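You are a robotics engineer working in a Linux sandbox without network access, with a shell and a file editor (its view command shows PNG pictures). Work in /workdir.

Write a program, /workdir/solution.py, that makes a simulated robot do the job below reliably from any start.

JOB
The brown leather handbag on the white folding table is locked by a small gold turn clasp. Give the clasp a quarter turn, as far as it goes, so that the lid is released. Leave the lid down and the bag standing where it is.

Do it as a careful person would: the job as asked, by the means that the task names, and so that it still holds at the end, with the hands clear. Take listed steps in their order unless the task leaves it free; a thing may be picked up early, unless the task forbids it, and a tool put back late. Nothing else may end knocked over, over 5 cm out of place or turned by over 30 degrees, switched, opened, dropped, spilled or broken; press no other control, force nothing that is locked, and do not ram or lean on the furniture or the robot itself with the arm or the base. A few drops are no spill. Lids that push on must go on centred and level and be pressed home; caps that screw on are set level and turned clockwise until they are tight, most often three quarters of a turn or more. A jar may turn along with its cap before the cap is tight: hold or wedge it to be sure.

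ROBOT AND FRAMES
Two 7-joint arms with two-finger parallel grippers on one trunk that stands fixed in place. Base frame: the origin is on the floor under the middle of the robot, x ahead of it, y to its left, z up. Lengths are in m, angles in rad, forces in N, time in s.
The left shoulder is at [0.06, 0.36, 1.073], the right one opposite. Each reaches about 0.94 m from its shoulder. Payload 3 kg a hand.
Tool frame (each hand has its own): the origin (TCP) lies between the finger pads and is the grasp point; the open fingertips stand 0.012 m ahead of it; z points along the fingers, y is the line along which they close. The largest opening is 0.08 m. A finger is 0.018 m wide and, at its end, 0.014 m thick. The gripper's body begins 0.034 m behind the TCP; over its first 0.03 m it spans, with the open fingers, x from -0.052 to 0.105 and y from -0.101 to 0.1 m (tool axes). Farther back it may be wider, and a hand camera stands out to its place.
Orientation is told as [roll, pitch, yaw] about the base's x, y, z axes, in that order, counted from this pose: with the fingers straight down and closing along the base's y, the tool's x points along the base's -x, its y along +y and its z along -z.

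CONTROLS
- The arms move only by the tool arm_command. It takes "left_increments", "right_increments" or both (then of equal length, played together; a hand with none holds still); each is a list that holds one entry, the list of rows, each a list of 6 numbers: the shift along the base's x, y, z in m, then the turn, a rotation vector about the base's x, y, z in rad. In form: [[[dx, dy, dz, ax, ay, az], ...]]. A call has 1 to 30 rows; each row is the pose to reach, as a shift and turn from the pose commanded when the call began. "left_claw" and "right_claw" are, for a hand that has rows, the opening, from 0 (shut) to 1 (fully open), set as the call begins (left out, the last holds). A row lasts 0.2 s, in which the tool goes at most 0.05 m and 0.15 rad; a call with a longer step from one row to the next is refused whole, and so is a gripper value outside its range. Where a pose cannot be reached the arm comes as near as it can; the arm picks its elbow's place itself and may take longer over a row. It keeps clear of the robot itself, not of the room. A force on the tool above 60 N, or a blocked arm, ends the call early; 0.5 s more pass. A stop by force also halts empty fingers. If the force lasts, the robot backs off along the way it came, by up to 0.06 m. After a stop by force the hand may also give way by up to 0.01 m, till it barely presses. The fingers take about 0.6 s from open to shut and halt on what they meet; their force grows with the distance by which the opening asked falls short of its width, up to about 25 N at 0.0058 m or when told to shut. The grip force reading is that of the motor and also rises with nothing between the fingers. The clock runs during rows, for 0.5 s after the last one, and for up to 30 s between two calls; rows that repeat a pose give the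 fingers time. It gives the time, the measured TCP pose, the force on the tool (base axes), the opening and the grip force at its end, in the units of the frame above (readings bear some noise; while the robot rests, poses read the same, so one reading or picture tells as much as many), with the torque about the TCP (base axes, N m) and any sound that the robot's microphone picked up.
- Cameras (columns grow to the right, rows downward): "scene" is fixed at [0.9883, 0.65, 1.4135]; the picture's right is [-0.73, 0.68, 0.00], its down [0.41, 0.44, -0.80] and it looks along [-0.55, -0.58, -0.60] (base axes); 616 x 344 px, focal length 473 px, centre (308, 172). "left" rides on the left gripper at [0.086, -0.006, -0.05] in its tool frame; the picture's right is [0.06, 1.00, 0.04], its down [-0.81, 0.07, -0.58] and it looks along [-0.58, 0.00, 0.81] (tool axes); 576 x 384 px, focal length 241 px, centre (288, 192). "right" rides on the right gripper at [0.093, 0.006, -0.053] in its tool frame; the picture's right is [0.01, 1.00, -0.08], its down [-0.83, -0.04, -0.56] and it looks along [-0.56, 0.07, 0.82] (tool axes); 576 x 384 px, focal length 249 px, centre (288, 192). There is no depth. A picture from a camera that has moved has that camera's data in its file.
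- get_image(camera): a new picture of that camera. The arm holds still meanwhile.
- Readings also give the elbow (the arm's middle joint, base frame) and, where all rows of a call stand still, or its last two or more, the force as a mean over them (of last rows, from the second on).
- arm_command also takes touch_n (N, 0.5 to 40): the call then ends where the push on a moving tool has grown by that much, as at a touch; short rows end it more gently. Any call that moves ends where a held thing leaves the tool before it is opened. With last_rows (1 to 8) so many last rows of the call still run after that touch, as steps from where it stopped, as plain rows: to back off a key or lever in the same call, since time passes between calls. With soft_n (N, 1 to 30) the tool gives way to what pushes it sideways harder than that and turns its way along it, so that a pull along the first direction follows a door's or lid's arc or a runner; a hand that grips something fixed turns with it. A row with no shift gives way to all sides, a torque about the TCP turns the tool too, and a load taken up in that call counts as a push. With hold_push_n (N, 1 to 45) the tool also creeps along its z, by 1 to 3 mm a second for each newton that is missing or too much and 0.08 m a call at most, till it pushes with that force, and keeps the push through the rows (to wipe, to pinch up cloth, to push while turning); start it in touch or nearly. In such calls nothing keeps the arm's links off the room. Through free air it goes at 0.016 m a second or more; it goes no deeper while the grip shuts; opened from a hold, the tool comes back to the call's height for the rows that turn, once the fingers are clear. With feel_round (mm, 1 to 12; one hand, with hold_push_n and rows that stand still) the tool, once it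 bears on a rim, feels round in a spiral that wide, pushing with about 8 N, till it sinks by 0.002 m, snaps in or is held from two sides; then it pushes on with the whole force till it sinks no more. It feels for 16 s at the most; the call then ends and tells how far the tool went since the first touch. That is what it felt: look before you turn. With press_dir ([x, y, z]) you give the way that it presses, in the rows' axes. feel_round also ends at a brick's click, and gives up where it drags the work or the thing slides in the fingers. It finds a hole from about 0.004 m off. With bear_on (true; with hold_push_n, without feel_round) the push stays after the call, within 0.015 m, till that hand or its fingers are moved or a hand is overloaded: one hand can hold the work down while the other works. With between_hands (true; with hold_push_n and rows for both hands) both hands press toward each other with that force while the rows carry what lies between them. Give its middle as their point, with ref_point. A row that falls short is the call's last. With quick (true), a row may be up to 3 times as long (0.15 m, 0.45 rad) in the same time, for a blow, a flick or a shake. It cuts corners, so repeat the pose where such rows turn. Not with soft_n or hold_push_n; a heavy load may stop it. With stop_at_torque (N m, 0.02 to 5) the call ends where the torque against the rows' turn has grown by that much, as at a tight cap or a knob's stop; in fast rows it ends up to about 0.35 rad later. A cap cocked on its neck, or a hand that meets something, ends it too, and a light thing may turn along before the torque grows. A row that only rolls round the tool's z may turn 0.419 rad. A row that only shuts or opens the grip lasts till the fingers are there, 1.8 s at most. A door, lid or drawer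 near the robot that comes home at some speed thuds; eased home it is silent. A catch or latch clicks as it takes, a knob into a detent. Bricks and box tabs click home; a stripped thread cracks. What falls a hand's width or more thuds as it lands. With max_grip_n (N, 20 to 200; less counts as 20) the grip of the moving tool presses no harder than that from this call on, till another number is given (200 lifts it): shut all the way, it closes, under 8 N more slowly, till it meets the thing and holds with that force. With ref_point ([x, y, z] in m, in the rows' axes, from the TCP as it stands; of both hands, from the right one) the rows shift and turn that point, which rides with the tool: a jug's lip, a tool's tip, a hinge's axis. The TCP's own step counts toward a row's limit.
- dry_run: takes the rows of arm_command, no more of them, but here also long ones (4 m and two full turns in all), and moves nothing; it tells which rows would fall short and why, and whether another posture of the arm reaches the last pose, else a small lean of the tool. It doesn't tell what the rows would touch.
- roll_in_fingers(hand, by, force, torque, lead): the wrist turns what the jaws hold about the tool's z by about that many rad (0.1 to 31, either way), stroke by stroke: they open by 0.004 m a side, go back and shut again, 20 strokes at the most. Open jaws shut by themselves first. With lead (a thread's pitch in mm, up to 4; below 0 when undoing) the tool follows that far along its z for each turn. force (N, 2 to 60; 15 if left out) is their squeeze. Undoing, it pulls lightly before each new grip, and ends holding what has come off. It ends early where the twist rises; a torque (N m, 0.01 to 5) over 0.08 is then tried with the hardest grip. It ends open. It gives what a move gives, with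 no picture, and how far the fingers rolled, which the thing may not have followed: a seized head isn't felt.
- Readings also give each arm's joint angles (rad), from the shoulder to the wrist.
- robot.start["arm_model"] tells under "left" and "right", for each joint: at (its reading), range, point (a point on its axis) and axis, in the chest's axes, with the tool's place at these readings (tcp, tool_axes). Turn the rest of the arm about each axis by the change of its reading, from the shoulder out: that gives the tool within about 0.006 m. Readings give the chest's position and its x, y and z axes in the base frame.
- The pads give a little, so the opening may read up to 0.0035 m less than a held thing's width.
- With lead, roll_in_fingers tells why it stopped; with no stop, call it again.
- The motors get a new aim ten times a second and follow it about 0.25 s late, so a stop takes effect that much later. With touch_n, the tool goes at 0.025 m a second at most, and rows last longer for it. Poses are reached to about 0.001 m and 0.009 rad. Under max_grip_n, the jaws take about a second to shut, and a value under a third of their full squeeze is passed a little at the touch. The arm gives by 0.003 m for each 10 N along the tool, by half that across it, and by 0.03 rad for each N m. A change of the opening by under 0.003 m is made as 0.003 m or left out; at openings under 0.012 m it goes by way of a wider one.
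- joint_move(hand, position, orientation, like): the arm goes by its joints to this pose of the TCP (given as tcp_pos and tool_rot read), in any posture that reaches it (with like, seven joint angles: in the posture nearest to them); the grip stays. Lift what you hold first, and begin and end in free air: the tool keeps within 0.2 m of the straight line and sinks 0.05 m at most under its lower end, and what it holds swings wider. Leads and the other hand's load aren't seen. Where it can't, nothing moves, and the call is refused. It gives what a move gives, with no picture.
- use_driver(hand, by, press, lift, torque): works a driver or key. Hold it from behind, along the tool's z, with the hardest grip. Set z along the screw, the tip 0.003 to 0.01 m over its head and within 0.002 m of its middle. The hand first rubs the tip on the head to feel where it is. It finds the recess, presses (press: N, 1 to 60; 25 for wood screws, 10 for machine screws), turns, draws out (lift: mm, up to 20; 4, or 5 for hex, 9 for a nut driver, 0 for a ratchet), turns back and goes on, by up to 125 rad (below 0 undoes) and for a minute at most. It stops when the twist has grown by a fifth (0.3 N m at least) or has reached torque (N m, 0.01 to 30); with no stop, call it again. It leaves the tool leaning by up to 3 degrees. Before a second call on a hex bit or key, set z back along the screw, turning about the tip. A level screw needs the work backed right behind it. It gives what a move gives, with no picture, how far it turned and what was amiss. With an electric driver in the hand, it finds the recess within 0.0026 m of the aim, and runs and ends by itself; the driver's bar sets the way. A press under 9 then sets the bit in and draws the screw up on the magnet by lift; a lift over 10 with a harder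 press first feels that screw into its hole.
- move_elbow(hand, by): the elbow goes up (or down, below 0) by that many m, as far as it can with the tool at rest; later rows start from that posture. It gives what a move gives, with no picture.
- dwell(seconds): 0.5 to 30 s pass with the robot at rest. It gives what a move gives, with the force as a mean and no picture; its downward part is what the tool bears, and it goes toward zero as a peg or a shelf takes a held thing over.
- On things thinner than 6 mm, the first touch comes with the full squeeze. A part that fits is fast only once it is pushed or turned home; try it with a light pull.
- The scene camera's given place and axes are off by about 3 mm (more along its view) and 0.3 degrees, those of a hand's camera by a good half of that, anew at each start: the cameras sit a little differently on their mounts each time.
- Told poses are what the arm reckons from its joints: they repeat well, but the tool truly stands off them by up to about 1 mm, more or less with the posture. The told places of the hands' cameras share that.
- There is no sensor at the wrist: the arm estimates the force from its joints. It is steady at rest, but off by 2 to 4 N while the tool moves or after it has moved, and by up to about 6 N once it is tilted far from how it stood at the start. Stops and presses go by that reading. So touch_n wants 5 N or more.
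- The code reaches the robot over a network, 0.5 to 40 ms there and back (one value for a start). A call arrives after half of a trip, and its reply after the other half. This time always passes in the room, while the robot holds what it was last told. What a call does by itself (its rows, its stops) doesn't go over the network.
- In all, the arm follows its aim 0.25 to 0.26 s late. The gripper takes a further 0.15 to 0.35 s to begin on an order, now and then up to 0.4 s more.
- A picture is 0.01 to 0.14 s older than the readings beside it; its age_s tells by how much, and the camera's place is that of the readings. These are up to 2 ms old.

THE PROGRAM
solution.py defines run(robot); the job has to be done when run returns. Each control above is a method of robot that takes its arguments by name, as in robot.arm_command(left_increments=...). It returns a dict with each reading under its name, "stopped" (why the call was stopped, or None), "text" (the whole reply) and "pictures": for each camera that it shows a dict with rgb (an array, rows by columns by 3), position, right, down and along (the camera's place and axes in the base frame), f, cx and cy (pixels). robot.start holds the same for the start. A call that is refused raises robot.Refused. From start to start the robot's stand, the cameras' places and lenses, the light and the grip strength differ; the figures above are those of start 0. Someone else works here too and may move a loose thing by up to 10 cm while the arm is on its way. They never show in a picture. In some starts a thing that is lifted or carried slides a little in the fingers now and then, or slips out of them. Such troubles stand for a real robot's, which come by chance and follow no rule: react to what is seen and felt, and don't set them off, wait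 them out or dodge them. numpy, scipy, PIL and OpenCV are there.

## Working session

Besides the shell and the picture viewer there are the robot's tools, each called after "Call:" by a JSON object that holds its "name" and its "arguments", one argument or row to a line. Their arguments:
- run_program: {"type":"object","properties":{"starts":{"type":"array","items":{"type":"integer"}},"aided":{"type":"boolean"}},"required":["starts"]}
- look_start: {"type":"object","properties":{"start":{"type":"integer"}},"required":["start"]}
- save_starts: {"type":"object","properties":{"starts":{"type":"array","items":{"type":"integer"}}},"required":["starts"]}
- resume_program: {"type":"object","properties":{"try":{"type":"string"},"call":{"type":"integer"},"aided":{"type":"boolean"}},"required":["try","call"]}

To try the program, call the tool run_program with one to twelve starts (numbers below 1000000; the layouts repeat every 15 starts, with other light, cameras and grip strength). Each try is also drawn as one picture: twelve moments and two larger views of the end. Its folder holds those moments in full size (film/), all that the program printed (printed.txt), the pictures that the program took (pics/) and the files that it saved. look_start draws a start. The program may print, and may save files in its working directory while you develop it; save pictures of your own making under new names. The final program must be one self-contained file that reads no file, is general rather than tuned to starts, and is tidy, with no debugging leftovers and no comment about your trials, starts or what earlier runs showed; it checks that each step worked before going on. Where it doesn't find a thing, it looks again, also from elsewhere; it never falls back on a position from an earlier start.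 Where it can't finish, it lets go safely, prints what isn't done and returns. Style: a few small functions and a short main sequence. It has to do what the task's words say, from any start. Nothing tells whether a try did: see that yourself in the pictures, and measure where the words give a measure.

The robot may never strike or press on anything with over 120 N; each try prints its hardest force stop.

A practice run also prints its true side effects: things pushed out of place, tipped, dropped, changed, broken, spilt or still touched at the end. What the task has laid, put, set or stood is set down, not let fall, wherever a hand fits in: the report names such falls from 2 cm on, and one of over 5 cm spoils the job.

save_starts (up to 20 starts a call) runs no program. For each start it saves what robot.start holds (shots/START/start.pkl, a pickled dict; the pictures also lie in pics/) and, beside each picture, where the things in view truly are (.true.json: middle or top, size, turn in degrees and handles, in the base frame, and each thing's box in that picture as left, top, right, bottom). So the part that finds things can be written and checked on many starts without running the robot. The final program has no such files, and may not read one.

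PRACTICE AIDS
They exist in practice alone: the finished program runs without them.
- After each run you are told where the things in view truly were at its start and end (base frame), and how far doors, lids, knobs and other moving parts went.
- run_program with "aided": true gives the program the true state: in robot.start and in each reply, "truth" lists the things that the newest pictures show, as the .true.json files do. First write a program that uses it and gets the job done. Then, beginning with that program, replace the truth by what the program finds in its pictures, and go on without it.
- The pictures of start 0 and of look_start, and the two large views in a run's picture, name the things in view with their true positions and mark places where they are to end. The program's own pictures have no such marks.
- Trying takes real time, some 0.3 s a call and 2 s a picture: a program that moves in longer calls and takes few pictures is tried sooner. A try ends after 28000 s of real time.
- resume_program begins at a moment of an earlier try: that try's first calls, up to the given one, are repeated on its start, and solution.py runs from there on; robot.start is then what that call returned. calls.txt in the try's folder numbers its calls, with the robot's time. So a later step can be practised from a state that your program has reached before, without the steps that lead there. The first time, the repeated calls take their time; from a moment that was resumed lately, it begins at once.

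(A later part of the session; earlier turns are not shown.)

Call:
{"name": "run_program", "arguments": {
  "starts": [312,313,314,315,316,317,318,319,320,321,322,323],
  "aided": false
}}

```text
start 312: the program ran to its end; ended at 50 s after 31 calls; force stops 0; side effects: none; picture: runs/011_start312/film.png
truly, at the start (base frame, m): handbag turn clasp middle [0.829, 0.296, 0.894], turned to 0.0 degrees (shut 0.0, open 90.0); computer mouse middle [0.45, 0.686, 0.755], turned -15.0 degrees
truly, at the end (base frame, m): handbag turn clasp middle [0.829, 0.289, 0.886], turned to 90.0 degrees (shut 0.0, open 90.0); handbag lid middle [0.912, 0.298, 0.937], turned to -0.0 degrees (shut 0.0, open 105.0); leather handbag middle [0.915, 0.298, 0.828], turned -89.0 degrees; shoulder strap middle [0.774, 0.538, 0.764]
truly, parts that move: handbag turn clasp turns from 0 (shut) to 90 (open) degrees: 0 at the start, 0 to 90 on the way, 90 at the end; handbag lid turns from 0 (shut) to 105 (open) degrees: -0 at the start, -0 to -0 on the way, -0 at the end
Done: the clasp stands at 90.1 degrees, its stop was felt, and it has shifted by 0.4 mm.

start 313: the program ran to its end; ended at 50 s after 31 calls; force stops 0; side effects: none; picture: runs/011_start313/film.png
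truly, at the start (base frame, m): handbag turn clasp middle [0.769, 0.32, 0.886], turned to 0.0 degrees (shut 0.0, open 90.0); computer mouse middle [0.416, 0.694, 0.747], turned -57.0 degrees
truly, at the end (base frame, m): handbag turn clasp middle [0.769, 0.313, 0.878], turned to 90.0 degrees (shut 0.0, open 90.0); handbag lid middle [0.851, 0.325, 0.929], turned to -0.0 degrees (shut 0.0, open 105.0); leather handbag middle [0.854, 0.325, 0.82], turned -87.0 degrees; shoulder strap middle [0.705, 0.587, 0.756]
truly, parts that move: handbag turn clasp turns from 0 (shut) to 90 (open) degrees: 0 at the start, 0 to 90 on the way, 90 at the end; handbag lid turns from 0 (shut) to 105 (open) degrees: -0 at the start, -0 to -0 on the way, -0 at the end
Done: the clasp stands at 90.3 degrees, its stop was felt, and it has shifted by 0.4 mm.

start 314: the program ran to its end; ended at 49 s after 32 calls; force stops 0; side effects: none; picture: runs/011_start314/film.png
truly, at the start (base frame, m): handbag turn clasp middle [0.848, 0.216, 0.887], turned to 0.0 degrees (shut 0.0, open 90.0)
truly, at the end (base frame, m): handbag turn clasp middle [0.847, 0.209, 0.879], turned to 90.0 degrees (shut 0.0, open 90.0); handbag lid middle [0.93, 0.212, 0.93], turned to -0.0 degrees (shut 0.0, open 105.0); leather handbag middle [0.933, 0.211, 0.821], turned -93.0 degrees; shoulder strap middle [0.818, 0.448, 0.758]
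truly, parts that move: handbag turn clasp turns from 0 (shut) to 90 (open) degrees: 0 at the start, 0 to 90 on the way, 90 at the end; handbag lid turns from 0 (shut) to 105 (open) degrees: -0 at the start, -0 to -0 on the way, -0 at the end
Done: the clasp stands at 90.0 degrees, its stop was felt, and it has shifted by 1.1 mm.

start 315: the program ran to its end; ended at 50 s after 31 calls; force stops 0; side effects: none; picture: runs/011_start315/film.png
truly, at the start (base frame, m): handbag turn clasp middle [0.83, 0.237, 0.889], turned to 0.0 degrees (shut 0.0, open 90.0); computer mouse middle [0.511, 0.641, 0.752], turned -62.0 degrees
truly, at the end (base frame, m): handbag turn clasp middle [0.829, 0.23, 0.882], turned to 90.0 degrees (shut 0.0, open 90.0); handbag lid middle [0.912, 0.235, 0.933], turned to -0.0 degrees (shut 0.0, open 105.0); leather handbag middle [0.915, 0.235, 0.824], turned -92.0 degrees; shoulder strap middle [0.764, 0.458, 0.76]
truly, parts that move: handbag turn clasp turns from 0 (shut) to 90 (open) degrees: 0 at the start, 0 to 90 on the way, 90 at the end; handbag lid turns from 0 (shut) to 105 (open) degrees: -0 at the start, -0 to -0 on the way, -0 at the end
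Done: the clasp stands at 90.1 degrees, its stop was felt, and it has shifted by 1.3 mm.

start 316: the program ran to its end; ended at 50 s after 32 calls; force stops 0; side effects: none; picture: runs/011_start316/film.png
truly, at the start (base frame, m): handbag turn clasp middle [0.838, 0.175, 0.893], turned to 0.0 degrees (shut 0.0, open 90.0); computer mouse middle [0.546, 0.599, 0.754], turned -65.0 degrees
truly, at the end (base frame, m): handbag turn clasp middle [0.837, 0.169, 0.886], turned to 90.0 degrees (shut 0.0, open 90.0); handbag lid middle [0.92, 0.168, 0.937], turned to -0.0 degrees (shut 0.0, open 105.0); leather handbag middle [0.923, 0.168, 0.828], turned -96.0 degrees; shoulder strap middle [0.808, 0.422, 0.764]
truly, parts that move: handbag turn clasp turns from 0 (shut) to 90 (open) degrees: 0 at the start, 0 to 90 on the way, 90 at the end; handbag lid turns from 0 (shut) to 105 (open) degrees: -0 at the start, -0 to -0 on the way, -0 at the end
Done: the clasp stands at 89.8 degrees, its stop was felt, and it has shifted by 0.5 mm.

start 317: the program ran to its end; ended at 50 s after 32 calls; force stops 0; side effects: none; picture: runs/011_start317/film.png
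truly, at the start (base frame, m): handbag turn clasp middle [0.797, 0.244, 0.883], turned to 0.0 degrees (shut 0.0, open 90.0); computer mouse middle [0.474, 0.644, 0.745], turned -61.0 degrees; shoulder strap middle [0.735, 0.495, 0.754]
truly, at the end (base frame, m): handbag turn clasp middle [0.797, 0.236, 0.876], turned to 90.0 degrees (shut 0.0, open 90.0); handbag lid middle [0.88, 0.243, 0.927], turned to -0.0 degrees (shut 0.0, open 105.0); leather handbag middle [0.883, 0.243, 0.818], turned -91.0 degrees; shoulder strap middle [0.735, 0.495, 0.754]
truly, parts that move: handbag turn clasp turns from 0 (shut) to 90 (open) degrees: 0 at the start, 0 to 90 on the way, 90 at the end; handbag lid turns from 0 (shut) to 105 (open) degrees: -0 at the start, -0 to -0 on the way, -0 at the end
Done: the clasp stands at 89.7 degrees, its stop was felt, and it has shifted by 0.7 mm.

start 318: the program ran to its end; ended at 48 s after 31 calls; force stops 0; side effects: none; picture: runs/011_start318/film.png
truly, at the start (base frame, m): handbag turn clasp middle [0.842, 0.259, 0.897], turned to 0.0 degrees (shut 0.0, open 90.0); computer mouse middle [0.514, 0.688, 0.759], turned -90.0 degrees
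truly, at the end (base frame, m): handbag turn clasp middle [0.842, 0.251, 0.889], turned to 90.0 degrees (shut 0.0, open 90.0); handbag lid middle [0.925, 0.258, 0.94], turned to -0.0 degrees (shut 0.0, open 105.0); leather handbag middle [0.927, 0.258, 0.831], turned -91.0 degrees; shoulder strap middle [0.813, 0.526, 0.769]
truly, parts that move: handbag turn clasp turns from 0 (shut) to 90 (open) degrees: 0 at the start, 0 to 90 on the way, 90 at the end; handbag lid turns from 0 (shut) to 105 (open) degrees: -0 at the start, -0 to -0 on the way, -0 at the end
Done: the clasp stands at 90.0 degrees, its stop was felt, and it has shifted by 1.0 mm.

start 319: the program ran to its end; ended at 50 s after 31 calls; force stops 0; side effects: none; picture: runs/011_start319/film.png
truly, at the start (base frame, m): handbag turn clasp middle [0.811, 0.278, 0.886], turned to 0.0 degrees (shut 0.0, open 90.0)
truly, at the end (base frame, m): handbag turn clasp middle [0.811, 0.271, 0.879], turned to 90.0 degrees (shut 0.0, open 90.0); handbag lid middle [0.894, 0.282, 0.93], turned to -0.0 degrees (shut 0.0, open 105.0); leather handbag middle [0.896, 0.282, 0.82], turned -88.0 degrees; shoulder strap middle [0.76, 0.519, 0.755]
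truly, parts that move: handbag turn clasp turns from 0 (shut) to 90 (open) degrees: 0 at the start, 0 to 90 on the way, 90 at the end; handbag lid turns from 0 (shut) to 105 (open) degrees: -0 at the start, -0 to -0 on the way, -0 at the end
Done: the clasp stands at 90.1 degrees, its stop was felt, and it has shifted by 0.3 mm.

start 320: the program ran to its end; ended at 55 s after 33 calls; force stops 0; side effects: none; picture: runs/011_start320/film.png
truly, at the start (base frame, m): handbag turn clasp middle [0.8, 0.304, 0.889], turned to 0.0 degrees (shut 0.0, open 90.0); shoulder strap middle [0.741, 0.531, 0.759]; computer mouse middle [0.444, 0.676, 0.75], turned -56.0 degrees; handbag lid middle [0.882, 0.31, 0.933], turned to -0.0 degrees (shut 0.0, open 105.0)
truly, at the end (base frame, m): handbag turn clasp middle [0.799, 0.298, 0.882], turned to 90.0 degrees (shut 0.0, open 90.0); handbag lid middle [0.881, 0.311, 0.933], turned to -0.0 degrees (shut 0.0, open 105.0); leather handbag middle [0.884, 0.311, 0.823], turned -86.0 degrees; shoulder strap middle [0.741, 0.531, 0.759]
truly, parts that move: handbag turn clasp turns from 0 (shut) to 90 (open) degrees: 0 at the start, 0 to 90 on the way, 90 at the end; handbag lid turns from 0 (shut) to 105 (open) degrees: -0 at the start, -0 to -0 on the way, -0 at the end
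Done: the clasp stands at 90.2 degrees, its stop was felt, and it has shifted by 1.5 mm.

start 321: the program ran to its end; ended at 49 s after 32 calls; force stops 0; side effects: none; picture: runs/011_start321/film.png
truly, at the start (base frame, m): handbag turn clasp middle [0.841, 0.191, 0.892], turned to 0.0 degrees (shut 0.0, open 90.0); shoulder strap middle [0.811, 0.451, 0.762]
truly, at the end (base frame, m): handbag turn clasp middle [0.84, 0.183, 0.884], turned to 90.0 degrees (shut 0.0, open 90.0); handbag lid middle [0.923, 0.185, 0.935], turned to -0.0 degrees (shut 0.0, open 105.0); leather handbag middle [0.926, 0.185, 0.826], turned -94.0 degrees; shoulder strap middle [0.81, 0.451, 0.762]
truly, parts that move: handbag turn clasp turns from 0 (shut) to 90 (open) degrees: 0 at the start, 0 to 90 on the way, 90 at the end; handbag lid turns from 0 (shut) to 105 (open) degrees: -0 at the start, -0 to -0 on the way, -0 at the end
Done: the clasp stands at 89.9 degrees, its stop was felt, and it has shifted by 0.8 mm.

start 322: the program ran to its end; ended at 48 s after 31 calls; force stops 0; side effects: none; picture: runs/011_start322/film.png
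truly, at the start (base frame, m): handbag turn clasp middle [0.829, 0.206, 0.894], turned to 0.0 degrees (shut 0.0, open 90.0); computer mouse middle [0.527, 0.623, 0.755], turned -64.0 degrees; shoulder strap middle [0.786, 0.47, 0.764]
truly, at the end (base frame, m): handbag turn clasp middle [0.828, 0.199, 0.886], turned to 90.0 degrees (shut 0.0, open 90.0); handbag lid middle [0.911, 0.201, 0.937], turned to -0.0 degrees (shut 0.0, open 105.0); leather handbag middle [0.914, 0.201, 0.828], turned -94.0 degrees; shoulder strap middle [0.786, 0.47, 0.764]
truly, parts that move: handbag turn clasp turns from 0 (shut) to 90 (open) degrees: 0 at the start, 0 to 90 on the way, 90 at the end; handbag lid turns from 0 (shut) to 105 (open) degrees: -0 at the start, -0 to -0 on the way, -0 at the end
Done: the clasp stands at 89.9 degrees, its stop was felt, and it has shifted by 0.8 mm.

start 323: the program ran to its end; ended at 50 s after 32 calls; force stops 0; side effects: none; picture: runs/011_start323/film.png
truly, at the start (base frame, m): handbag turn clasp middle [0.824, 0.281, 0.885], turned to 0.0 degrees (shut 0.0, open 90.0); shoulder strap middle [0.752, 0.53, 0.755]; computer mouse middle [0.483, 0.666, 0.747], turned -58.0 degrees; handbag lid middle [0.907, 0.284, 0.929], turned to -0.0 degrees (shut 0.0, open 105.0); small glass middle [0.947, -0.13, 0.774], turned 2.0 degrees; leather handbag middle [0.91, 0.284, 0.819], turned -88.0 degrees
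truly, at the end (base frame, m): handbag turn clasp middle [0.825, 0.274, 0.878], turned to 90.0 degrees (shut 0.0, open 90.0); handbag lid middle [0.907, 0.284, 0.929], turned to -0.0 degrees (shut 0.0, open 105.0); leather handbag middle [0.91, 0.284, 0.819], turned -88.0 degrees; shoulder strap middle [0.752, 0.53, 0.755]
truly, parts that move: handbag turn clasp turns from 0 (shut) to 90 (open) degrees: 0 at the start, 0 to 90 on the way, 90 at the end; handbag lid turns from 0 (shut) to 105 (open) degrees: -0 at the start, -0 to -0 on the way, -0 at the end
Done: the clasp stands at 89.3 degrees, its stop was felt, and it has shifted by 1.0 mm.
```

View /workdir/runs/011_start320/film.png

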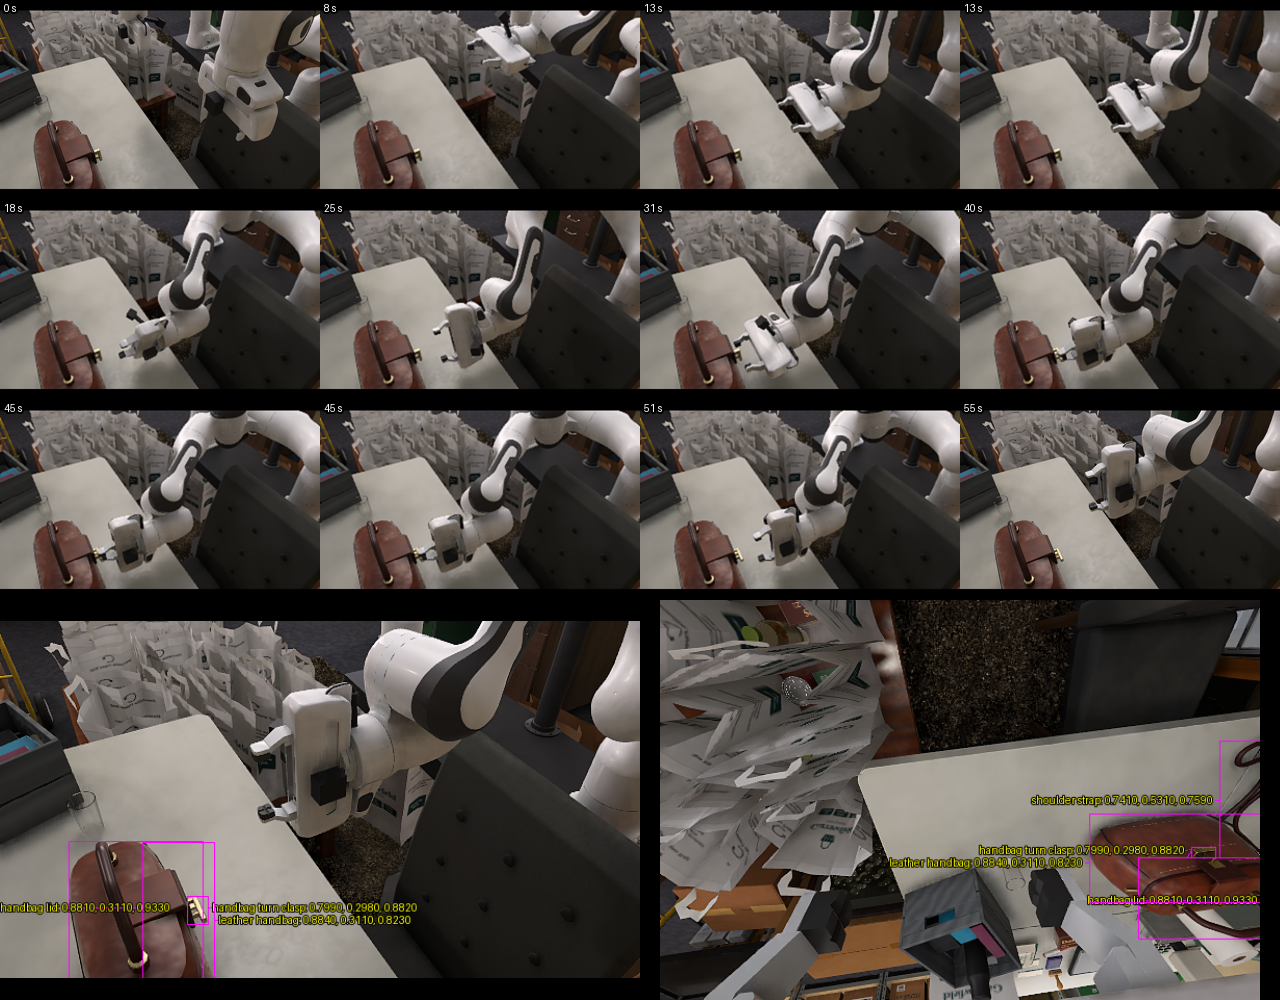

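```bash
cd /workdir && cmp solution.py runs/011_start323/solution.py && echo "solution.py is the version just tested"; grep -nE "truth|open\(|pickle|imwrite|imread" solution.py || echo "no truth or file use"
```

```text
solution.py is the version just tested
no truth or file use
```

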